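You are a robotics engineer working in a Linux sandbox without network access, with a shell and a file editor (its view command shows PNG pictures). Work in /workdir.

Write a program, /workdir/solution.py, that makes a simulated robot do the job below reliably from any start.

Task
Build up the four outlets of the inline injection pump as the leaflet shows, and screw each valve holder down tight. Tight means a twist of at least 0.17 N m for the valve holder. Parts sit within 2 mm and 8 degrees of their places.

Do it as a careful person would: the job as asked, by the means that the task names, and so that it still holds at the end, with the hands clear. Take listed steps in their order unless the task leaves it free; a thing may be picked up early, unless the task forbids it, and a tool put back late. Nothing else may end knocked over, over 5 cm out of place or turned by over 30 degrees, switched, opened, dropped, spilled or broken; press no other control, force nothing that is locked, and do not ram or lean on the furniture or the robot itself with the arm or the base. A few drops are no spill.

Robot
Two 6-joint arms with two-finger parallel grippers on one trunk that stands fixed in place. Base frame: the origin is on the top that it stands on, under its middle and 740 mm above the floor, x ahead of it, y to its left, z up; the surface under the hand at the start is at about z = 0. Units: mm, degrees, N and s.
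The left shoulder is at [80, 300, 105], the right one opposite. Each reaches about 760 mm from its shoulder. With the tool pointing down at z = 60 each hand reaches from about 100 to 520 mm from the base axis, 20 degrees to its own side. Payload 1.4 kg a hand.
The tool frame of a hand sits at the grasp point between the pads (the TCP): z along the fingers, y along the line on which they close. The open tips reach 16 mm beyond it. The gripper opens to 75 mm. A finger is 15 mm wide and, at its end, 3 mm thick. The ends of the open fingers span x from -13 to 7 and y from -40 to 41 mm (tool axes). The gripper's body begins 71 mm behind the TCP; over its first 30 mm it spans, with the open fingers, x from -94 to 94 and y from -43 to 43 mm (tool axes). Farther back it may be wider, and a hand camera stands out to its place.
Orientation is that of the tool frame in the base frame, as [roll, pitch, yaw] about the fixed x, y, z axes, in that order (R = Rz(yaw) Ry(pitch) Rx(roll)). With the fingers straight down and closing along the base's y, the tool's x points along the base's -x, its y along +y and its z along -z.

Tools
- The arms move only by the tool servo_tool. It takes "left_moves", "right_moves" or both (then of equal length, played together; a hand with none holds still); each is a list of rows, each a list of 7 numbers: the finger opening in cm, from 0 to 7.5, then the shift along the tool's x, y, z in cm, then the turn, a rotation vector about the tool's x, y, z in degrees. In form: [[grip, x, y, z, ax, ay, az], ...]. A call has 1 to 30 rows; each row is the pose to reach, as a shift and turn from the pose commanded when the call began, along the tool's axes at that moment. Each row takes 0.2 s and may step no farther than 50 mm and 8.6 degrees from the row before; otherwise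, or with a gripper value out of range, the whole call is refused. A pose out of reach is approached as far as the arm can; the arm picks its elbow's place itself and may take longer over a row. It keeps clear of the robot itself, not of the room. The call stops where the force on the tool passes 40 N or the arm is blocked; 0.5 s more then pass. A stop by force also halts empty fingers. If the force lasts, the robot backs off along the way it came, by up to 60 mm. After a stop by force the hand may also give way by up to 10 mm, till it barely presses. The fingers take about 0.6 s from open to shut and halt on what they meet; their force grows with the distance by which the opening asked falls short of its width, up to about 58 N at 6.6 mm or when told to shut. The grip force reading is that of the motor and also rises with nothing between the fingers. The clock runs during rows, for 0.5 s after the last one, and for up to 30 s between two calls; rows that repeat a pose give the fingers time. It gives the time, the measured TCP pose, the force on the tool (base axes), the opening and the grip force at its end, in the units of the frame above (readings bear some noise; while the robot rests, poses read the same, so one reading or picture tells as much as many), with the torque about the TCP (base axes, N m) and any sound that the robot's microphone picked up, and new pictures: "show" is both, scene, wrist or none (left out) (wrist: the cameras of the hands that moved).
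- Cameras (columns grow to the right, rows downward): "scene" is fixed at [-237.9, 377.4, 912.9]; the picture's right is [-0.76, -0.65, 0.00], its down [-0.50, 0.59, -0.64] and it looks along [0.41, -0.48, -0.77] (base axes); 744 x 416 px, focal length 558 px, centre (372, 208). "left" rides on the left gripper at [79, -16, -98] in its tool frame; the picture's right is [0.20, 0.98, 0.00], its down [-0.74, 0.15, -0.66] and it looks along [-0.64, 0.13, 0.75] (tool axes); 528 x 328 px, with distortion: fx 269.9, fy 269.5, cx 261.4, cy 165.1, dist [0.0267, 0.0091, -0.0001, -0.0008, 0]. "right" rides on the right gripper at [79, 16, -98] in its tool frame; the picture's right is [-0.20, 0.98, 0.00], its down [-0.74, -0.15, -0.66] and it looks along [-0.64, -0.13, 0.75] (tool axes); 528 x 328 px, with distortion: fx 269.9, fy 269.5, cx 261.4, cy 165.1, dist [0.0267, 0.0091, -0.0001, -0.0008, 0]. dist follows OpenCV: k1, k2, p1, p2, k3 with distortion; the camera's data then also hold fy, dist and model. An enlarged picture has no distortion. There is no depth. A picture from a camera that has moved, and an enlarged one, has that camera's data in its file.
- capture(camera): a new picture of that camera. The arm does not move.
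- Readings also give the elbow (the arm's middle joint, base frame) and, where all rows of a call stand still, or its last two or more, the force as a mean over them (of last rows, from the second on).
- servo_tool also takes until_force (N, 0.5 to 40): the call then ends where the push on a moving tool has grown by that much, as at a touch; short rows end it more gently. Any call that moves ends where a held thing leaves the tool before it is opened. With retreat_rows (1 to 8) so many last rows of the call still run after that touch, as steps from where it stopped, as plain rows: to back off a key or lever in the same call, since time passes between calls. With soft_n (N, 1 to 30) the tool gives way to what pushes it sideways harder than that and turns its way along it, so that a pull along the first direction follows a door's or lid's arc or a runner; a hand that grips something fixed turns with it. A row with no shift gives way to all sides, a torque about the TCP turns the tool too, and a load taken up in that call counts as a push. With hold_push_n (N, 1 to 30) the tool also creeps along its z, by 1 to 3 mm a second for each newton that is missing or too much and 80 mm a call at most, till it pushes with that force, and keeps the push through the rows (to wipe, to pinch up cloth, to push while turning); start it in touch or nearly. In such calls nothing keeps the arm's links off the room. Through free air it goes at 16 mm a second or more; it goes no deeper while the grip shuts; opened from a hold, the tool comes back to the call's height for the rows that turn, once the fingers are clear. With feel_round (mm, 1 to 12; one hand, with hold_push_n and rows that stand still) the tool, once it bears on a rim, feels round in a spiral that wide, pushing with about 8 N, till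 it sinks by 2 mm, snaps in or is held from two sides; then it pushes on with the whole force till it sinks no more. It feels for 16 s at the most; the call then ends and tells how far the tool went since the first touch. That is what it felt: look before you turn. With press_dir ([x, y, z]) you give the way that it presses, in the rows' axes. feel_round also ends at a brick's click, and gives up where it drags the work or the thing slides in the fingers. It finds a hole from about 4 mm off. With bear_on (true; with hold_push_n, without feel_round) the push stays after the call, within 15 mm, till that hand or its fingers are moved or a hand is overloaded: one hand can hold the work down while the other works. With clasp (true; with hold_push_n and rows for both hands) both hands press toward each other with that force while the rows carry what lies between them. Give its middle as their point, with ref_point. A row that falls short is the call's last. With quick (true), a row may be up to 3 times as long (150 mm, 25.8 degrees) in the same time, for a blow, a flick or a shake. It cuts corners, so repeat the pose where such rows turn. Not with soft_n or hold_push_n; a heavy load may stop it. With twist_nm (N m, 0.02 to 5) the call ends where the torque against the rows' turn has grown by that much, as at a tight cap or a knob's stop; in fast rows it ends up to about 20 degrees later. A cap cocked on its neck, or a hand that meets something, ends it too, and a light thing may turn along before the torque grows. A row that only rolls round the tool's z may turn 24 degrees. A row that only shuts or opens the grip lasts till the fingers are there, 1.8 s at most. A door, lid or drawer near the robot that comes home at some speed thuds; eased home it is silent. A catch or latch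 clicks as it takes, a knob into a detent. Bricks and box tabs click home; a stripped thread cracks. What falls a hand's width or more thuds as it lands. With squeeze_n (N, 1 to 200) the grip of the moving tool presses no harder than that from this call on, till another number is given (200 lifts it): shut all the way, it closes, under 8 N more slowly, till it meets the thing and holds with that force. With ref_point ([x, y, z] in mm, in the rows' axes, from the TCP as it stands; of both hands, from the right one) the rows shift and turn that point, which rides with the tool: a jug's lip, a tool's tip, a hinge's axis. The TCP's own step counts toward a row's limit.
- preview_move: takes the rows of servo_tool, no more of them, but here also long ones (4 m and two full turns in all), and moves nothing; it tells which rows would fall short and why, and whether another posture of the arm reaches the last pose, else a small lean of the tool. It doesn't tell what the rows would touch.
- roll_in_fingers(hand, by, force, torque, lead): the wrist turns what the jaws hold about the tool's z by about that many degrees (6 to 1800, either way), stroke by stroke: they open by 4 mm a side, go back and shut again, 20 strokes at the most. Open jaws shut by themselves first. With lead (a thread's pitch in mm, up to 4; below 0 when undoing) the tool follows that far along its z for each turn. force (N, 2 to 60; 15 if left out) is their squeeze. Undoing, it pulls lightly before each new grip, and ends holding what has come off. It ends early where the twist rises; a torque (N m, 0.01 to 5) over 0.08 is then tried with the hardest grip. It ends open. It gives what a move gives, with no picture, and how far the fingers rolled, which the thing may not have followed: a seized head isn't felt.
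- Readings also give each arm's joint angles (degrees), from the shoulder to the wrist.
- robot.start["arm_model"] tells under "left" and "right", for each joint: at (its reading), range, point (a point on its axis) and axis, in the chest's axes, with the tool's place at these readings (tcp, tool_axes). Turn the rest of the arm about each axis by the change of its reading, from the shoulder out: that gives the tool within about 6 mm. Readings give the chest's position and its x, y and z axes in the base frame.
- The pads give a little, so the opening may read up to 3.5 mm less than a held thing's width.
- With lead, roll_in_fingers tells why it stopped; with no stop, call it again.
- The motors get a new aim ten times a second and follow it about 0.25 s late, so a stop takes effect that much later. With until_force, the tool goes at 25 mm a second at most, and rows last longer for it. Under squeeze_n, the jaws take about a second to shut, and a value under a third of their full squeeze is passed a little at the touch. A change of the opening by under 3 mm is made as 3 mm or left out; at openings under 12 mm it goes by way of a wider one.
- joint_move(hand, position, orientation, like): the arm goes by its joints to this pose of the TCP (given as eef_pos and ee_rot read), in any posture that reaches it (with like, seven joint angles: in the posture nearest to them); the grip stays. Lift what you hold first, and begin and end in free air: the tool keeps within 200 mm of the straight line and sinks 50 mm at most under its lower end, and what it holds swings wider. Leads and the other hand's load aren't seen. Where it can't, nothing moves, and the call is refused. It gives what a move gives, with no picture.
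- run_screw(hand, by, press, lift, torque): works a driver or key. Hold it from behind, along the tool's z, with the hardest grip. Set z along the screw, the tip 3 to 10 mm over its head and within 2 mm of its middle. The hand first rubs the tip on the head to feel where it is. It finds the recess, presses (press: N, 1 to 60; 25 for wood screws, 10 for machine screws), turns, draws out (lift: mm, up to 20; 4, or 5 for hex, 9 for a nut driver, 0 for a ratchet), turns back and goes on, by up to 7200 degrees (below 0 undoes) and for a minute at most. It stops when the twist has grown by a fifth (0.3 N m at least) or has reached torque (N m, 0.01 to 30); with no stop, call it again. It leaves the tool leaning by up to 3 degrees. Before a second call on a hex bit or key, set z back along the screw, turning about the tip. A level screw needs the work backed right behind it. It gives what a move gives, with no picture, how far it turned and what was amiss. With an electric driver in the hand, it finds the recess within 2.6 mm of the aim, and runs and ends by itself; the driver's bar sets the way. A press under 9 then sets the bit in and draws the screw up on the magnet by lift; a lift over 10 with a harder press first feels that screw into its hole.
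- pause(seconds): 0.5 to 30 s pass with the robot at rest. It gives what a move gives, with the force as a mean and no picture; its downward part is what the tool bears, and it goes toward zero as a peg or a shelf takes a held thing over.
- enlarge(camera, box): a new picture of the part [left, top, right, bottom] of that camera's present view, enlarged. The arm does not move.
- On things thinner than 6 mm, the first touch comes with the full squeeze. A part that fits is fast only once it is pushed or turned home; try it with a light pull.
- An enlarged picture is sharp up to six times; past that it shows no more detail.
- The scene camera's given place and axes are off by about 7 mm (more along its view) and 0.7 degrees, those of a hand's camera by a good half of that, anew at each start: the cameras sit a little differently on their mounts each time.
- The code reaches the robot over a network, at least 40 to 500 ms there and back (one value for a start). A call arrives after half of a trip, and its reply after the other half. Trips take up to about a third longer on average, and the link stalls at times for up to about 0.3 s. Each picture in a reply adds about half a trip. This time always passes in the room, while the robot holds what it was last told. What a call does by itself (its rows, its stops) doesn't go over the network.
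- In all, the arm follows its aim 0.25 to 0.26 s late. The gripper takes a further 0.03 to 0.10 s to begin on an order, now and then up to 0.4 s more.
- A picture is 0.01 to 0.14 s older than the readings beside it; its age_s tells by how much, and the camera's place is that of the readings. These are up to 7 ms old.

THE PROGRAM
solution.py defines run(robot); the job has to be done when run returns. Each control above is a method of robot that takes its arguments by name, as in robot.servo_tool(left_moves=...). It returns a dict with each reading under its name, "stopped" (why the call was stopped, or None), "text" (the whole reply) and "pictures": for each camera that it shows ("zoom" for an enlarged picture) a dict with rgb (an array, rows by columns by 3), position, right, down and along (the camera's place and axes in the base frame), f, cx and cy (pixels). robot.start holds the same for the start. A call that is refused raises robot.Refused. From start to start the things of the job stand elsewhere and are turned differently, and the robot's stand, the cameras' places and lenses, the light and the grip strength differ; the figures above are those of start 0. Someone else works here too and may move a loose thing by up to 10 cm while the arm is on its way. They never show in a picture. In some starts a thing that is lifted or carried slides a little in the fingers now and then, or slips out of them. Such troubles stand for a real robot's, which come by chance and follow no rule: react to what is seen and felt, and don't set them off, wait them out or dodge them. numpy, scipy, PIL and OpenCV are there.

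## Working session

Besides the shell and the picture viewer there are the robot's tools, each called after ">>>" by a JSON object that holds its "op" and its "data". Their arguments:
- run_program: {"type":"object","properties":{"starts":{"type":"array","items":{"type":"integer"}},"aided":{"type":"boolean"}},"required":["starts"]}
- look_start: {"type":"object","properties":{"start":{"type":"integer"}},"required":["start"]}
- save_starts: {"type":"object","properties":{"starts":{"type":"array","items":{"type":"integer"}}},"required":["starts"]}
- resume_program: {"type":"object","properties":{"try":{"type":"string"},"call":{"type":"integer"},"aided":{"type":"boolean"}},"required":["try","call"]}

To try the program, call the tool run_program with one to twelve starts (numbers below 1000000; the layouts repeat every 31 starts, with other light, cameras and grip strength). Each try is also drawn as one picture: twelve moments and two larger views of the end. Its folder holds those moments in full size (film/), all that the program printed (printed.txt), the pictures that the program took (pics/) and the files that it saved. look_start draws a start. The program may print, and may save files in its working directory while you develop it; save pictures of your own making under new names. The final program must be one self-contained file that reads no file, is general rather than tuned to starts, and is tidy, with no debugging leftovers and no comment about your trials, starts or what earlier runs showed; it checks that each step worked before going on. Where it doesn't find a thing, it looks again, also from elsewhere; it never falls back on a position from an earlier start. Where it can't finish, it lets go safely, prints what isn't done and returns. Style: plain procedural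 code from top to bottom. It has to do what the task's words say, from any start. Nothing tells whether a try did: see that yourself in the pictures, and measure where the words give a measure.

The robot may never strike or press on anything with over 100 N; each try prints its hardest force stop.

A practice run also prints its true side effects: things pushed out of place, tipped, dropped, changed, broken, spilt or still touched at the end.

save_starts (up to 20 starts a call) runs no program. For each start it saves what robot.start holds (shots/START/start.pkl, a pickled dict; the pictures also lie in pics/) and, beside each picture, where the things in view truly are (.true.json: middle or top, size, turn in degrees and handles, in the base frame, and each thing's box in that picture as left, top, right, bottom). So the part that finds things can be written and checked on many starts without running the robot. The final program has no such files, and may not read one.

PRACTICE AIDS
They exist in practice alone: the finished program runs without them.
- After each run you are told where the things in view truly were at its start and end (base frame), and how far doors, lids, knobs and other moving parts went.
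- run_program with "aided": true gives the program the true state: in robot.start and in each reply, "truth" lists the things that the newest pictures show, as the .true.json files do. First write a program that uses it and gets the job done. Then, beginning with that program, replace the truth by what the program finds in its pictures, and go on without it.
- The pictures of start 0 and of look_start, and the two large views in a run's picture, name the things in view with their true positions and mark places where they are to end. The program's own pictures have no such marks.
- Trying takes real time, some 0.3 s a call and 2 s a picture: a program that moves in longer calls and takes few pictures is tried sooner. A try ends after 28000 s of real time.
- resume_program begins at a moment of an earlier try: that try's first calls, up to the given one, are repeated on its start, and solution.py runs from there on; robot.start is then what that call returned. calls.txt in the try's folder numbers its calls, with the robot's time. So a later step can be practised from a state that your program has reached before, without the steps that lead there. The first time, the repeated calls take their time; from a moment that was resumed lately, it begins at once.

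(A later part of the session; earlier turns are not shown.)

```bash
cd /workdir && ls && wc -l src/*.py
```

```text
__pycache__
base.py
dev
dl.py
ed.py
errm.py
keep
kin.py
ld.py
meas.py
mk.sh
mont.py
old
pics
prof.py
pump_fit.pkl
py.sh
rs.sh
runs
shots
show_truth.py
solution.py
src
start0
t1.py
t10.py
t11.py
t12.py
t13.py
t14.py
t15.py
t16.py
t2.py
t3.py
t4.py
t5.py
t6.py
t7.py
t8.py
t9.py
topview.py
tray_fit.pkl
   81 src/a_geometry.py
  183 src/b_shapes.py
  201 src/c_vision.py
  109 src/d_arm.py
  221 src/e_moves.py
  191 src/f_looks.py
  202 src/g_survey.py
  146 src/h_plan.py
  259 src/i_handle.py
  238 src/j_search.py
   88 src/m_main.py
 1919 total
```

```bash
cd /workdir && cat src/a_geometry.py src/b_shapes.py
```

```text
"""Build up the four outlets of the inline injection pump.

The scene camera finds the pump, the parts board and the leaflets. The hand camera fits edge models of them to
calibrate the arm, and to line up each part with its bore. Units are mm, degrees and N.
"""
import functools
import itertools
from types import SimpleNamespace

import cv2
import numpy as np
from numpy.linalg import inv, norm
from scipy.spatial import ConvexHull
from scipy.spatial.transform import Rotation

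S = SimpleNamespace()


def need(condition, trouble):
    if not condition:
        raise RuntimeError(trouble)


# ---------------------------------------------------------------- poses

def pose(position=(0, 0, 0), turn=(0, 0, 0)):
    """A 4x4 pose from a position and a rotation vector."""
    T = np.eye(4)
    T[:3, :3] = cv2.Rodrigues(np.radians(np.asarray(turn, float)))[0]
    T[:3, 3] = position
    return T


def flat(x, y, z=0.0, yaw=0.0):
    return pose((x, y, z), (0, 0, yaw))


def shifted(T, dz):
    return pose((0, 0, dz)) @ T


def twist(v):
    return pose(v[:3], v[3:])


def untwist(T):
    return np.r_[T[:3, 3], Rotation.from_matrix(T[:3, :3]).as_rotvec(degrees=True)]


def apply(T, points):
    return np.asarray(points, float) @ T[:3, :3].T + T[:3, 3]


def unit(v):
    return v / (norm(v, axis=-1, keepdims=True) + 1e-12)


def yaw_of(T):
    return np.degrees(np.arctan2(T[1, 0], T[0, 0]))


def lean_of(T):
    return np.degrees(np.arccos(np.clip(T[2, 2], -1, 1)))


def level(T, z):
    """The upright pose at height z that is nearest to T."""
    return flat(T[0, 3], T[1, 3], z, yaw_of(T))


def wrap(angle, period=360.0):
    return (angle + period / 2) % period - period / 2


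def from_axes(x, y, z, position):
    u, _, v = np.linalg.svd(np.c_[x, y, z].astype(float))
    T = pose(position)
    T[:3, :3] = u @ v
    return T


# ---------------------------------------------------------------- shapes
# A shape has edges (rings, lines and rods, whose outline depends on the view), convex solids that hide things and
# stand in the hand's way, and marks: the level edges by which it is swept for.

def shape(edges, bodies, marks=None, step=2.5):
    bodies = [np.asarray(points, float) for points in bodies]
    corners = np.vstack(bodies) if bodies else np.zeros((1, 3))
    middle = (corners.min(0) + corners.max(0)) / 2
    return SimpleNamespace(edges=edges, marks=marks, step=step, corners=corners, middle=middle,
                           radius=norm(corners - middle, axis=1).max(),
                           solids=[np.unique(ConvexHull(points).equations.round(5), axis=0) for points in bodies])


def box(x0, x1, y0, y1, z0, z1):
    return [(x, y, z) for x in (x0, x1) for y in (y0, y1) for z in (z0, z1)]


def polygon(r, z, sides):
    return [(r * np.cos(a), r * np.sin(a), z) for a in np.arange(sides) * 2 * np.pi / sides]


def post(r, z0, z1, sides=20):
    return polygon(r, z0, sides) + polygon(r, z1, sides)


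def ring(r, z, x=0.0, y=0.0):
    return [('ring', np.array([x, y, z], float), r)]


def line(a, b):
    return [('line', np.array(a, float), np.array(b, float))]


def rod(a, b, r, outward=None):
    return [('rod', np.array(a, float), np.array(b, float), r, outward)]


def loop(points):
    return sum((line(a, b) for a, b in zip(points, points[1:] + points[:1])), [])


def rectangle(x0, x1, y0, y1, z):
    return loop([(x0, y0, z), (x1, y0, z), (x1, y1, z), (x0, y1, z)])


def rounded_block(x, y, z0, z1, r):
    """The top and upright edges of a block with rounded edges."""
    edges = []
    for s in (1, -1):
        edges += rod((r - x, s * (y - r), z1 - r), (x - r, s * (y - r), z1 - r), r, (0, s, 1))
        edges += rod((s * (x - r), r - y, z1 - r), (s * (x - r), y - r, z1 - r), r, (s, 0, 1))
        for t in (1, -1):
            edges += rod((s * (x - r), t * (y - r), z0), (s * (x - r), t * (y - r), z1 - r), r, (s, t, 0))
    return edges


def turned(pieces, edges=(), bodies=(), step=1.4):
    """A turned part, from the convex pieces of its profile, each a list of (radius, height), and what else it has."""
    edges = list(edges)
    for piece in pieces:
        edges += sum((ring(r, z) for r, z in piece), [])
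        for (r, low), (next_r, high) in zip(piece, piece[1:]):
            if r == next_r and high - low > 2.2:
                edges += rod((0, 0, low + 0.5), (0, 0, high - 0.5), r)
    return shape(edges, [sum((polygon(r, z, 20) for r, z in piece), []) for piece in pieces] + list(bodies), step=step)


def outline(edges, step, eye):
    """Points along the edges as seen from the eye, and the edges' directions there."""
    points, ways = [], []
    for kind, a, b, *rest in edges:
        if kind == 'ring':
            n = max(10, int(2 * np.pi * b / step))
            c, s = np.cos((np.arange(n) + 0.5) * 2 * np.pi / n), np.sin((np.arange(n) + 0.5) * 2 * np.pi / n)
            points.append(a + b * np.array([c, s, 0 * c]).T)
            ways.append(np.array([-s, c, 0 * c]).T)
            continue
        n, way = max(2, int(norm(b - a) / step / 1.5)), unit(b - a)
        along = a + np.outer((np.arange(n) + 0.5) / n, b - a)
        shifts = [np.zeros(3)]
        if kind == 'rod':
            r, outward = rest
            toward = eye - a - way * (way @ (eye - a))
            c = min(0.999, r / (norm(toward) + 1e-9))
            across = np.sqrt(1 - c * c) * np.cross(way, unit(toward))
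            normals = [c * unit(toward) + s * across for s in (1, -1)]
            shifts = [r * m for m in normals if outward is None or m @ outward > 1]
        for shift in shifts:
            points.append(along + shift)
            ways.append(np.tile(way, (n, 1)))
    return np.vstack(points), np.vstack(ways)


def hidden(points, eye, things):
    """Which points the things (pose, shape) hide from the eye."""
    out, rays = np.zeros(len(points), bool), unit(points - eye)
    for T, form in things:
        middle = apply(T, form.middle) - eye
        near = ~out & (middle @ middle - (rays @ middle) ** 2 < form.radius ** 2)
        if not near.any():
            continue
        p, e = apply(inv(T), points[near]), apply(inv(T), eye)
        hit = np.zeros(len(p), bool)
        for planes in form.solids:
            start = p @ planes[:, :3].T + planes[:, 3] + 0.06
            rate = (e - p) @ planes[:, :3].T
            t = -start / np.where(np.abs(rate) < 1e-9, 1e-9, rate)
            hit |= np.where(rate < 0, t, 0).max(1).clip(0) < np.where(rate >= 0, t, 1).min(1).clip(max=1)
        if form is PUMP:
            mouth = p + (e - p) * (-p[:, 2:] / (e[2] - p[:, 2:]))
            for u in BORES:
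                hit &= ~((norm(p[:, :2] - (u, 0), axis=1) < 11.4) & (norm(mouth[:, :2] - (u, 0), axis=1) < 10.9))
        out[near] = hit
    return out


def distances(points, things, most=60.0):
    """How far each point lies outside the things, or a little less."""
    best = np.full(len(points), float(most))
    for T, form in things:
        if norm(points - apply(T, form.middle), axis=1).min() < form.radius + most:
            p = apply(inv(T), points)
            for planes in form.solids:
                best = np.minimum(best, (p @ planes[:, :3].T + planes[:, 3]).max(1))
    return best


@functools.cache
def fingers(width, margin):
    """The two fingers and the gripper's body in the tool frame, grown by a margin."""
    bodies = [box(-60, 12, -70, 70, -92, -62)]
    for s in (1, -1):
        for sections in ([(15.5 + margin, -6, 3.0), (-5, -22, 6.6)], [(-5, -22, 6.6), (-66, -80, 30)]):
            bodies.append([(x, s * y, z) for z, back, thick in sections for x in (6.7 + margin, back - margin)
                           for y in (width / 2 - margin, width / 2 + thick + margin)])
    return shape([], bodies)


# The fingertips' reach beyond the tool's origin, and the turn that points the fingers down.
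TIP = 17.5
FLIP = pose(turn=(0, 180, 0))

# The pump's frame lies in its top face, x along the bores and away from the governor.
PUMP_TOP = 125.5
BORES = (-75.0, -25.0, 25.0, 75.0)
MOUTHS = sum((ring(11.45, 0, u) for u in BORES), [])
PUMP = shape(
    MOUTHS + sum((ring(16.5, 0.2, u) for u in BORES), []) + rounded_block(105, 24, -58, 0, 3)
    + rectangle(-119.5, 119.5, -54.7, 54.7, -113),
    [box(-104, 104, -23, 23, -110, -0.1), box(-104, 104, -32, 32, -113, -61), box(-89, 89, -27, 0, -60, -24),
     box(-149, -105, -36, 36, -113, -15), box(100, 142, -27, 27, -113, -61), box(-119, 119, -54, 54, -126, -113.3)],
    MOUTHS * 2 + rectangle(-104, 104, -23, 23, 0) + rectangle(-147, -108, -34, 34, -15)
    + line((-110, -55, -113), (110, -55, -113)))

# The parts' frames lie at their feet, z up.
BARREL = turned([[(6.5, 0), (8, 1.5), (8, 38.6)], [(11, 38.9), (11, 46.8), (10.5, 47.3)]], ring(4, 47.4))
VALVE = turned([[(11, 0.3), (11, 3.6), (10.8, 4.3)], [(7, 4.3), (7, 15.05), (6.1, 16.35)],
                [(3, 16.35), (3, 20.9), (1.85, 22.3)]])
WASHER = turned([[(11.1, 0.4), (11.1, 1.65)]], ring(7.45, 1.75) + ring(7.45, 0.3))
SPRING = turned([[(5.75, 1.2), (5.75, 17.9)]], ring(3.75, 18.3) + ring(3.75, 0.8), step=1.0)
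HOLDER = turned(
    [[(11, 0), (11, 10)], [(6, 36), (6, 47)]],
    ring(1.7, 47.1) + loop(polygon(12.7, 35.5, 6)) + loop(polygon(12.7, 17, 6))
    + sum((line(a, a[:2] + (35,)) for a in polygon(12.7, 18, 6)), []),
    [post(12.7, 17, 35.5, 6), post(10.5, 10, 17)])

# The board's frame lies on the table under its middle; the rows of parts follow each other along x.
COLUMNS = (-67.5, -22.5, 22.5, 67.5)
BOARD = shape(
    rectangle(-100, 100, -95, 95, 11.7) + rectangle(-95, -61, -90, 90, 44)
    + sum((rectangle(15, 45, v - 4, v + 4, 20) for v in COLUMNS), []),
    [box(-95, -61, -90, 90, 0, 44), box(-99, 99, -94, 94, 0, 11.7)] + [box(15, 45, v - 4, v + 4, 11, 20) for v in COLUMNS],
    rectangle(-100, 100, -95, 95, 12) + rectangle(-95, -61, -90, 90, 44)
    + sum((ring(11, 59, -78, v) + ring(11, 16, -22, v) + ring(11, 20, 30, v) + ring(6, 26, 80, v) for v in COLUMNS), []))

CROWN = shape([], [box(-88, 88, -13, 13, 0, 45)])
IDLE_ARM = shape([], [post(50, 0, 450)])
TABLE = shape([], [box(-900, 900, -1200, 1200, -50, 0)])
MAST = shape([], [post(50, 0, 80), post(25, 0, 700)])
ARM_FOOT = shape([], [post(42, 0, 110), box(-40, 40, -100, 100, 0, 8)])
LEAFLETS = shape([], [[(x + 0.55 * z, y, z) for x in (0, 300) for y in (-900, 900) for z in (0, 270)]])
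```

```bash
cd /workdir && cat src/c_vision.py
```

```text
# ---------------------------------------------------------------- pictures

def features(rgb, blur):
    """Brightness and two colour contrasts, scaled so that their edges count about alike."""
    im = cv2.GaussianBlur(rgb.astype('f4'), (0, 0), blur)
    log = np.log(im + 12)
    return np.dstack([np.sqrt(im.mean(2) + 10) / 5.5, 1.2 * (log[..., 0] - log[..., 2]),
                      2.5 * (log[..., 1] - log.mean(2))]).astype('f4')


def gradients(im):
    return cv2.Sobel(im, -1, 1, 0) / 8, cv2.Sobel(im, -1, 0, 1) / 8


def prepare(raw, camera=None):
    """A picture without distortion, with its gradients and its camera's pose."""
    rgb, f, centre = np.asarray(raw['rgb']), raw['f'], np.array([raw['cx'], raw['cy']]) - 0.5
    if 'dist' in raw:
        K = np.array([[f, 0, centre[0]], [0, raw['fy'], centre[1]], [0, 0, 1]])
        plain = np.array([[f, 0, centre[0]], [0, f, centre[1]], [0, 0, 1]])
        maps = cv2.initUndistortRectifyMap(K, np.array(raw['dist'], float), None, plain, rgb.shape[1::-1], cv2.CV_32FC1)
        rgb = cv2.remap(rgb, *maps, cv2.INTER_CUBIC, borderMode=cv2.BORDER_REPLICATE)
    if camera is None:
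        camera = from_axes(raw['right'], raw['down'], raw['along'], raw['position'])
    im = features(rgb, 0.8)
    gx, gy = gradients(im)
    return SimpleNamespace(rgb=rgb, im=im, gx=gx, gy=gy, field=cv2.GaussianBlur(directions(im), (0, 0), 1.6),
                           f=f, centre=centre, camera=camera, cover=[], changed=1, doubt=2.6)


def project(pic, points):
    p = apply(inv(pic.camera), points)
    return p[..., :2] / np.maximum(p[..., 2:], 1) * pic.f + pic.centre


def in_view(pic, points, margin=6):
    uv = project(pic, points)
    ahead = apply(inv(pic.camera), points)[..., 2] > 20
    return ahead & (uv > margin).all(-1) & (uv < np.array(pic.rgb.shape[1::-1]) - 1 - margin).all(-1)


def sample(im, uv):
    return cv2.remap(im, uv.astype('f4'), None, cv2.INTER_LINEAR)


def seen_edges(pic, things, others):
    """The things' edge points that the picture can show, with their pixels and their normals in the picture."""
    eye, points, ways = pic.camera[:3, 3], [], []
    for T, form in things:
        p, w = outline(form.edges, form.step, apply(inv(T), eye))
        points.append(apply(T, p))
        ways.append(w @ T[:3, :3].T)
    points, ways = np.vstack(points), np.vstack(ways)
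    keep = in_view(pic, points)
    keep[keep] = ~hidden(points[keep], eye, things + others + pic.cover)
    return points[keep], ways[keep]


def normals_of(pic, points, ways):
    uv = project(pic, points)
    t = unit(project(pic, points + 0.1 * ways) - uv)
    return uv, np.c_[t[:, 1], -t[:, 0]]


def contrast(pic, uv, normals):
    """The strength of edges across the normals at uv (points by places by 2)."""
    return norm(sample(pic.gx, uv) * normals[:, None, :1] + sample(pic.gy, uv) * normals[:, None, 1:], axis=2)


def nearest_edges(pic, uv, normals, reach):
    """How far along each normal the likeliest edge lies, and how clear it is."""
    steps = np.arange(-reach - 1, reach + 1.01, 0.5)
    places = uv[:, None] + normals[:, None] * steps[:, None]
    g = sum(contrast(pic, places + k * normals[:, None, ::-1] * (-1, 1), normals) for k in (-1.5, 0, 1.5)) / 3
    peaks = (g[:, 1:-1] >= g[:, :-2]) & (g[:, 1:-1] > g[:, 2:])
    merit = peaks * np.sqrt(g[:, 1:-1]) * np.exp(-0.5 * (steps[1:-1] / (0.7 * reach)) ** 2)
    i, j = np.arange(len(uv)), merit.argmax(1) + 1
    a, b, c = g[i, j - 1], g[i, j], g[i, j + 1]
    offset = steps[j] + np.clip(0.25 * (a - c) / np.minimum(a - 2 * b + c, -1e-9), -0.5, 0.5)
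    return offset, (merit.max(1) > 0) * b * b / (b * b + 0.015 ** 2)


def support(pic, uv, normals):
    """From about 0 to 1 for each point: is there an edge that runs its way?"""
    across = contrast(pic, uv[:, None], normals)[:, 0] ** 2
    along = contrast(pic, uv[:, None], normals[:, ::-1] * (-1, 1))[:, 0] ** 2
    return (across - along) / (across + along + 0.02 ** 2)


def fit(pics, things, others, pivot, sigma, reaches):
    """Move the things as one, about the pivot, till their edges lie on those in the pictures.

    sigma tells how far each of the six motions is to be expected; reaches are the search distances (mm), round by
    round. Gives the motion, what the pictures alone tell about it, and a score for the match.
    """
    prior, x = np.diag(1 / np.square(np.asarray(sigma, float))), np.zeros(6)
    motion, info, seen = np.eye(4), np.zeros((6, 6)), []
    for k, reach in enumerate(reaches):
        if k % 3 == 0:
            moved = [(motion @ T, form) for T, form in things]
            seen = [(pic, *seen_edges(pic, moved, others), inv(motion)) for pic in pics]
            seen = [entry for entry in seen if len(entry[1]) > 3]
        info, pull, frame = np.zeros((6, 6)), -prior @ x, motion @ pivot
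        for pic, points, ways, back in seen:
            points = apply(motion @ back, points)
            uv, normals = normals_of(pic, points, ways)
            p = apply(inv(pic.camera), points)
            pixels = max(1.5, reach * pic.f / np.median(p[:, 2]))
            offset, weight = nearest_edges(pic, uv, normals, pixels)
            weight = weight / (1 + (3 * offset / pixels) ** 2) / max(0.6, pixels / 3) ** 2
            g = np.c_[normals, -(normals * p[:, :2]).sum(1) / p[:, 2]] * pic.f / p[:, 2:] @ pic.camera[:3, :3].T
            J = np.c_[g @ frame[:3, :3], np.radians(np.cross(points - frame[:3, 3], g)) @ frame[:3, :3]]
            info += J.T @ (J * weight[:, None])
            pull += J.T @ (weight * offset)
        x += np.linalg.solve(info + prior, pull)
        motion = pivot @ twist(x) @ inv(pivot)
    marks = [support(pic, *normals_of(pic, apply(motion @ back, points), ways)) for pic, points, ways, back in seen]
    marks = np.concatenate(marks + [np.zeros(5)])
    return SimpleNamespace(motion=motion, x=x, info=info, score=marks.mean(), count=len(marks) - 5)


def grid(centre, half, cell, z):
    xs, ys = (centre[k] + np.arange(-round(half[k] / cell), round(half[k] / cell) + 1) * cell for k in (0, 1))
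    return np.dstack(np.meshgrid(xs, ys) + (np.full((len(ys), len(xs)), z),))


def directions(im):
    """The direction of the edges in a picture, as a doubled angle."""
    gx, gy = gradients(im)
    field = np.dstack([(gx * gx - gy * gy).sum(2), 2 * (gx * gy).sum(2)])
    return field / ((gx * gx + gy * gy).sum(2, keepdims=True) + 0.03 ** 2)


def align(pic, things, others, reach):
    """The turn about the camera, by up to reach degrees, that fits the things to the picture. Where the reach is wide,
    the camera's roll and its distance are in doubt as well."""
    points, ways = seen_edges(pic, things, others)
    if len(points) < 10:
        return np.eye(4)
    points, ways = (a[::1 + len(points) // 700] for a in (points, ways))
    x, y = normals_of(pic, points, ways)[1].T
    turns = Rotation.from_rotvec(grid((0, 0), (reach, reach), 160 / pic.f, 0).reshape(-1, 3), degrees=True).as_matrix()
    best = (-np.inf, None)
    for z, roll in itertools.product((-12, 0, 12), (-5, -2.5, 0, 2.5, 5)) if reach > 3 else [(0, 0)]:
        p = apply(flat(0, 0, z, roll) @ inv(pic.camera), points) @ turns.transpose(0, 2, 1)
        scores = (sample(pic.field, p[..., :2] / p[..., 2:] * pic.f + pic.centre) * np.c_[x * x - y * y, 2 * x * y]).sum((1, 2))
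        turn = from_axes(*turns[scores.argmax()].T, (0, 0, 0))
        best = max(best, (scores.max(), turn @ flat(0, 0, z, roll)), key=lambda found: found[0])
    return pic.camera @ best[1] @ inv(pic.camera)


def edge_field(pics, places, cell):
    """The direction of edges over a level grid of places, as the pictures show it."""
    total, count = 0, 0
    for pic in pics:
        pixels = cell * pic.f / norm(places.mean((0, 1)) - pic.camera[:3, 3])
        field = directions(sample(cv2.GaussianBlur(pic.im, (0, 0), max(0.3, 0.4 * pixels)), project(pic, places)))
        valid = cv2.erode(in_view(pic, places, 2).astype('u1'), None)[..., None]
        total = total + valid * field
        count = count + valid
    return cv2.GaussianBlur((total / np.maximum(count, 1)).astype('f4'), (0, 0), 0.6)


def match(field, points, ways, size):
    """How well edges through the points (in cells, within size) match the field, at each shift."""
    cells, (x, y) = np.round(points[:, :2]).astype(int).clip(-size, size) + size, unit(ways[:, :2]).T
    stamp = np.zeros((2 * size + 1, 2 * size + 1, 2), 'f4')
    np.add.at(stamp, (cells[:, 1], cells[:, 0]), np.c_[y * y - x * x, -2 * x * y])
    return cv2.matchTemplate(field, stamp, cv2.TM_CCORR)


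def sweep(pics, form, centre, half, cell, yaws):
    """The upright pose within half of the centre at which the thing's marks match best."""
    points, ways = outline(form.marks, cell, np.zeros(3))
    size = int(norm(points[:, :2], axis=1).max() / cell) + 2
    layers = [(points[:, 2] == h, edge_field(pics, grid(centre, np.add(half, size * cell), cell, centre[2] + h), cell))
              for h in np.unique(points[:, 2])]
    scores = np.array([sum(match(field, apply(turn, points[k]) / cell, apply(turn, ways[k]), size) for k, field in layers)
                       for turn in (flat(0, 0, 0, yaw) for yaw in yaws)])
    n, i, j = np.unravel_index(scores.argmax(), scores.shape)
    return flat(*(centre[:2] + (np.array([j, i]) - (np.array(scores.shape[:0:-1]) - 1) / 2) * cell), centre[2], yaws[n])


def colours(pic, points):
    """The picture's brightness and colour contrasts at the points."""
    return sample(pic.im, project(pic, points)[None])[0] if len(points) else np.zeros((0, 3))


def changes(pic, before):
    """Where the picture differs from an earlier one from the same posture, apart from the exposure and soft shadows."""
    grey = [cv2.cvtColor(p.rgb, cv2.COLOR_RGB2GRAY) for p in (pic, before)]
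    flow = cv2.DISOpticalFlow_create(cv2.DISOPTICAL_FLOW_PRESET_MEDIUM).calc(*grey, None)
    pixels = np.dstack(np.meshgrid(*map(np.arange, grey[0].shape[::-1]))) + cv2.GaussianBlur(flow, (0, 0), 6)
    now, then = pic.im, sample(before.im, pixels.clip(0, np.array(grey[0].shape[::-1]) - 1))
    then[..., 0] *= np.median(now[..., 0] / then[..., 0])
    then += (cv2.medianBlur((128.5 + 100 * (now - then)).clip(0, 255).astype('u1'), 91) - np.float32(128)) / 100
    beyond = [np.maximum(a - cv2.dilate(b, None), cv2.erode(b, None) - a) for a, b in ((now, then), (then, now))]
    changed = (norm(np.maximum(*beyond).clip(0), axis=2) > 0.11).astype('u1')
    return cv2.morphologyEx(cv2.medianBlur(changed, 3), cv2.MORPH_CLOSE, None)
```

```bash
cd /workdir && cat src/d_arm.py src/e_moves.py
```

```text
# ---------------------------------------------------------------- the arm's model and its calibration
# The calibration holds six joint offsets, six joint compliances, a twist of the tool and the stand's height and lean.

JOINTS = [0, 1, 3, 4, 5, 6]
EXPECTED = np.r_[[2.5] * 6, 0.01, 0.5, 0.5, 0.8, 0.8, 0.01, 1, 0.5, 1, 0.4, 0.4, 0.4, 1.5, 0.3, 0.3]
PLAY = np.diag(np.square([0.5, 0.5, 0.5, 0.15, 0.15, 0.15]))


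def arm_of(hand):
    m, start = S.robot.start['arm_model'][hand], S.robot.start
    return SimpleNamespace(
        hand=hand, chest=from_axes(*start['chest axes'], start['chest position']), zero=np.array(m['at'])[JOINTS],
        axes=unit(np.array(m['axis'])[JOINTS]), points=np.array(m['point'])[JOINTS],
        limits=np.array(m['range'])[JOINTS].T, tool=from_axes(*m['tool_axes'], m['tcp']))


def chain(q):
    """The tool's pose at joint angles q, the joints' points, and the tool's motion for a degree of each joint."""
    arm, T, axes, points = S.arm, S.arm.chest, [], []
    for axis, point, angle in zip(arm.axes, arm.points, q - arm.zero):
        axes.append(T[:3, :3] @ axis)
        points.append(apply(T, point))
        step = pose(turn=axis * angle)
        step[:3, 3] = point - step[:3, :3] @ point
        T = T @ step
    T = T @ arm.tool
    axes, points = np.array(axes), np.array(points)
    return T, points, np.c_[np.radians(np.cross(axes, T[:3, 3] - points)) @ T[:3, :3], axes @ T[:3, :3]].T


def adjoint(T):
    R = T[:3, :3]
    return np.block([[R, np.radians(np.cross(T[:3, 3], R.T).T)], [0 * R, R]])


def true_chain(q):
    """As chain, for where the calibrated working arm truly is; also how that depends on the calibration."""
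    T, p, J = chain(q)
    axes = J[3:].T @ T[:3, :3].T
    masses = np.array([0, 1.3, 1.0, 0.45, 0.4, 0.7])
    centres = np.vstack([(p[:4] + p[1:5]) / 2, p[5], apply(T, (-43, 0, -90))])
    moment = np.cumsum((masses[:, None] * centres)[::-1], 0)[::-1] - np.cumsum(masses[::-1])[::-1, None] * p
    load = (np.cross(moment, (0, 0, -9.81e-3)) * axes).sum(1)
    T, p, J = chain(q + S.cal[:6] + S.cal[6:12] * load)
    T = pose((0, 0, S.cal[18]), (*S.cal[19:21], 0)) @ T @ twist(S.cal[12:18])
    return T, p, J, np.c_[J, J * load, np.eye(6), adjoint(inv(T))[:, 2:5]]


def tool_at(q):
    return S.fix @ true_chain(q)[0]


def solve(model, goal, q, limits):
    """Joint angles near q at which the model's tool is at the goal, or None."""
    for _ in range(25):
        T, _, J = model(q)[:3]
        error = untwist(inv(T) @ goal)
        if norm(error) < 0.01:
            return q
        step = np.linalg.solve(J.T @ J + 1e-4 * np.eye(6), J.T @ error)
        new = np.clip(q + step * min(1, 30 / np.abs(step).max()), *limits)
        if norm(new - q) < 1e-4:
            break
        q = new
    return None


def joints_for(goal, q=None, margin=1.0):
    """Joint angles that put the working tool truly at the goal, or None."""
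    goal = inv(S.fix) @ goal
    if q is None:
        heading = bearing(goal[:3, 3])
        side = np.sign(S.arm.axes[0, 2])
        q = np.r_[side * heading, 15, 80, 60, 90, side * np.clip(wrap(heading - yaw_of(goal) + 180), -110, 110)]
    return solve(true_chain, goal, q, S.arm.limits + [[margin], [-margin]])


def foot_of(arm):
    return apply(arm.chest, arm.points[0]) * (1, 1, 0)


def bearing(point):
    x, y, _ = point - foot_of(S.arm)
    return np.degrees(np.arctan2(y, x))


def calibrate():
    """Fit the calibration and the poses of pump and board to all sightings of them."""
    n, table = len(EXPECTED), inv(S.pump.pose) @ S.table.pose
    anchors = list({id(s.anchor): s.anchor for s in S.sightings}.values())
    for tolerance in (3000, 1000, 300, 100, 40, 40, 40):
        H = np.diag(1 / np.square(np.r_[EXPECTED, np.tile([14, 14, 0.7, 5], len(anchors))]))
        pull = H @ np.r_[-S.cal, np.ravel([untwist(inv(a.pose) @ a.spotted)[[0, 1, 2, 5]] for a in anchors])]
        for s in S.sightings:
            T, _, _, by_cal = true_chain(s.q)
            k = n + 4 * [a is s.anchor for a in anchors].index(True)
            J = np.zeros((6, len(H)))
            J[:, :n], J[:, k:k + 4] = by_cal, -adjoint(inv(s.tool))[:, (0, 1, 2, 5)]
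            error = untwist(inv(T) @ s.anchor.pose @ s.tool)
            W = s.weight / (1 + error @ s.weight @ error / tolerance)
            H += J.T @ W @ J
            pull += J.T @ W @ error
        x = np.linalg.solve(H, pull)
        S.cal = S.cal + x[:n]
        for a, d in zip(anchors, x[n:].reshape(-1, 4)):
            a.pose = a.pose @ flat(*d)
    S.fix, S.table.pose = np.eye(4), S.pump.pose @ table


# ---------------------------------------------------------------- moves

def reading():
    T = pose(S.reply[S.arm.hand + '_eef_pos'])
    T[:3, :3] = Rotation.from_euler('xyz', S.reply[S.arm.hand + '_ee_rot'], degrees=True).as_matrix()
    return T


def note(reply):
    """Take in a reply. The joint angles are made finer by the reading of the tool's pose."""
    S.reply, hand = reply, S.arm.hand
    q = np.array(reply[hand + '_joint angles'])[JOINTS]
    fine = solve(chain, reading(), q, np.array([q - 3, q + 3]))
    S.q, S.width = q if fine is None else fine, reply[hand + '_width']


def tool():
    return tool_at(S.q)


def fingertips():
    return apply(tool(), (0, 0, TIP))


def between(waypoints, mm, degrees):
    """Joint angles along the waypoints, in steps no longer than given."""
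    steps = []
    for a, b in zip(waypoints, waypoints[1:]):
        poses = [chain(q)[0] for q in np.linspace(a, b, 5)]
        size = [untwist(inv(A) @ B) for A, B in zip(poses, poses[1:])]
        n = int(4 * max(max(norm(d[:3]) / mm, norm(d[3:]) / degrees) for d in size)) + 1
        steps += list(np.linspace(a, b, n + 1)[1:])
    return steps


def rows_for(start, steps):
    """The robot's rows for the steps. A turn that passes 180 degrees is carried on."""
    origin, rows = inv(chain(start)[0]), [np.zeros(7)]
    for q in steps:
        d = untwist(origin @ chain(q)[0])
        turn = min((d[3:], d[3:] - 360 * unit(d[3:])), key=lambda turn: norm(turn - rows[-1][4:]))
        rows.append(np.r_[S.opening / 10, d[:3] / 10, turn])
    return {S.arm.hand + '_moves': np.array(rows[1:]).tolist()}


def play(steps, opening=None, **options):
    """Run through the joint angles, a row each. A part that gets lost is a trouble, and so is a stop not asked for."""
    S.opening = opening or S.opening
    steps = between([S.q] + list(steps), 45, 8.2)
    for k in range(0, len(steps), 30):
        asked = {key: value for key, value in options.items() if key != 'show' or k + 30 >= len(steps)}
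        note(S.robot.servo_tool(**rows_for(steps[k - 1] if k else S.q, steps[k:k + 30]), **asked))
        if S.held and S.width < S.opening + 2:
            name, S.held, S.in_vain, point = S.held.kind.name, None, [], fingertips()
            floor = floor_under(point[None])[0]
            S.last_seen = np.r_[point[:2], floor + 5] if point[2] < floor + 50 else None
            raise RuntimeError(f'a {name} has slipped out of the fingers')
        if S.reply['stopped'] and 'twist_nm' in options:
            return
        if S.reply['stopped'] or 'would meet' in S.reply['text']:
            S.barred.append(S.q)
            S.knocked = bool(S.reply['stopped'])
            raise RuntimeError('the arm has been stopped on its way')
    S.lag = np.clip(S.q - steps[-1] + 0.9 * S.lag, -0.3, 0.3)


def allowed(way):
    """Whether the robot would go the whole way without coming too near itself."""
    steps = between(way, 60, 20)
    return 'short' not in S.robot.preview_move(**rows_for(S.q, steps[::-1 - len(steps) // 30][::-1]))['text']


def clamp(width, **options):
    play([S.q] * 3, width - 7, squeeze_n=SQUEEZE, **options)


def let_go(opening, **options):
    S.held = None
    play([S.q] * 3, opening, squeeze_n=200, **options)


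def straight(goal, mm=8.0):
    """Joint angles along the straight line to the goal, as far as the arm reaches."""
    steps, start = [S.q], tool()
    d = untwist(inv(start) @ goal)
    for share in np.linspace(0, 1, int(max(norm(d[:3]) / mm, norm(d[3:]) / 5)) + 2)[1:]:
        q = joints_for(start @ twist(d * share), steps[-1], 0.0)
        if q is None:
            break
        steps.append(q)
    return steps[1:] or steps


def rise(height):
    play(straight(shifted(tool(), height)))


def creep(goal, **options):
    steps = straight(goal, 1.5)
    play(steps + steps[-1:], **options)


def rocking(q):
    """Joint angles that rock about q ever less. That frees the joints of most of the lag that friction has left."""
    return [q + 0.7 * S.lag + share * np.array([0.5, 0.4, -0.8, 0.6, 0.8, 0.8]) for share in (1, -0.8, 0.6, -0.4, 0.2, 0)]


def settle(goal, **options):
    q = joints_for(goal, S.q, 0.0)
    need(q is not None, 'a place is out of reach')
    play(straight(goal, 6)[:-1] + rocking(q), **options)


def leaned(T, angle):
    """The pose with the fingers turned outward, away from the arm's base, about their tips."""
    tips, heading = apply(T, (0, 0, TIP)), np.radians(bearing(T[:3, 3]))
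    return pose(tips, angle * np.array([np.sin(heading), -np.cos(heading), 0])) @ pose(-tips) @ T


def within_reach(T, q=None):
    """Joint angles for the pose, leaned as little as need be, or None."""
    for angle in range(0, 46, 3):
        found = joints_for(leaned(T, angle), q, 3.0)
        if found is not None:
            return found
    return None


# ---------------------------------------------------------------- keeping clear

def pose_of(part):
    return part.anchor.pose @ part.place


def things(spare=None):
    """The pump, the board and the parts whose places are known, as (pose, shape)."""
    return [(a.pose, a.form) for a in (S.pump, S.board)] + [
        (pose_of(p), p.kind.form) for p in S.parts if p.anchor and p is not spare]


def furniture():
    return [(pose(foot_of(S.arm)), ARM_FOOT), (pose(foot_of(S.other)), IDLE_ARM), (flat(0, 0), MAST)]


def obstacles(spare=None):
    """All that the hand keeps clear of. Behind the work, where the leaflets lean, it does not go at all."""
    back = max(apply(S.board.pose, BOARD.corners)[:, 0].max(), S.pump.pose[0, 3] + 90, S.back)
    return things(spare) + furniture() + [(flat(0, 0), TABLE), (flat(back, 0), LEAFLETS)]


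def hand_points(width):
    """Points over the hand, in the tool frame."""
    points = []
    for z in (TIP, 13, 7, 0, -9, -20, -31, -43, -56, -66):
        back = np.interp(-z, (-TIP, 4, 28, 43, 56), (-5.6, -21, -42, -64, -95))
        for y in (width / 2, width / 2 + np.interp(-z, (-TIP, 5, 66), (3, 6.6, 30))):
            points += [(x, s * y, z) for x in np.linspace(back, 6.5, 4 + int(-back / 12)) for s in (1, -1)]
    points += [(x, y, z) for x in np.linspace(-95, 8, 6) for y in (-43, -15, 15, 43) for z in (-68, -92)]
    points += [np.add(p, (-43, 0, 0)) for z in (-120, -155, -190) for p in polygon(32, z, 6)]
    points += [S.camera[:3, 3] + (3, 0, -12) + s * 18 * axis for axis in np.eye(3) for s in (1, -1)]
    return np.array(points, float)


def clearance(q, points, solids, least):
    """The hand's room at q, as a multiple of what it should have: least at the fingertips, more behind them."""
    T, joints = true_chain(q)[:2]
    p, upper = apply(S.fix @ T, points), joints[2] - joints[1]
    along = np.clip((p - joints[1]) @ upper / (upper @ upper), 0, 1)
    own = min(norm(p - joints[1] - np.outer(along, upper), axis=1).min() - 36, distances(p, furniture()[:1]).min())
    forearm = distances(np.linspace(joints[2], joints[4], 12), solids).min() - 32
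    room = distances(p, solids) / (least + 0.07 * np.clip(12 - points[:, 2], 0, 80))
    return min(room.min(), own / 20, forearm / 10, *(norm(q - barred) / 15 for barred in S.barred))


def route(start, goal, width):
    """The lowest free way between two postures, or None: up, across and down, if need be swung out from the mast."""
    points, solids, best = hand_points(width), obstacles(), (0.3, None)
    if S.held:
        points = np.vstack([points, apply(inv(S.hold), S.held.kind.form.corners[::3])])
    ends = [tool_at(q) for q in (start, goal)]
    heights = (0, 45, 60, 80, 100, 130, 160, 185, 205, 225, 245, 265)
    for swung, height in itertools.product((180, 60, 30), heights):
        tops = [q if T[2, 3] >= height else within_reach(shifted(T, height - T[2, 3]), q)
                for q, T in zip((start, goal), ends)]
        if any(q is None for q in tops) or swung < 180 and max(abs(q[0]) for q in tops) < swung:
            continue
        across = [tops[0], *(np.r_[np.clip(q[0], -swung, swung), q[1:]] for q in tops), tops[1]]
        upright = [q for q in between([start, tops[0]], 14, 8) + between([tops[1], goal], 14, 8)
                   if min(norm(tool_at(q)[:3, 3] - T[:3, 3]) for T in ends) > 12]
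        rooms = itertools.chain((clearance(q, points, solids, 9) for q in between(across, 14, 8)),
                                (2 * clearance(q, points, solids, 1.5) for q in upright))
        room = np.inf
        for other in rooms:
            room = min(room, other)
            if room <= best[0]:
                break
        else:
            best = (room + 0.05, [start, *across, goal])
        if room >= 1:
            break
    return best[1]


def follow(way, opening=None, **options):
    corners = [q for k, q in enumerate(way) if k == 0 or norm(q - way[k - 1]) > 1e-6]
    steps = sum((between([a, b], 30, 7) + [b] for a, b in zip(corners, corners[1:])), [])
    play(steps + rocking(way[-1]), opening, **options)


def travel(goal, opening=None, **options):
    """Go to a pose of the tool, leaned as its reach asks, by the lowest free way."""
    S.fix = np.eye(4)
    q = within_reach(goal)
    way = None if q is None else route(S.q, q, max(S.width, opening or 0))
    if q is not None and not (way and allowed(way)):
        S.barred.append(q)
        way = None
    need(way, 'there is no free way')
    follow(way, opening, **options)
```

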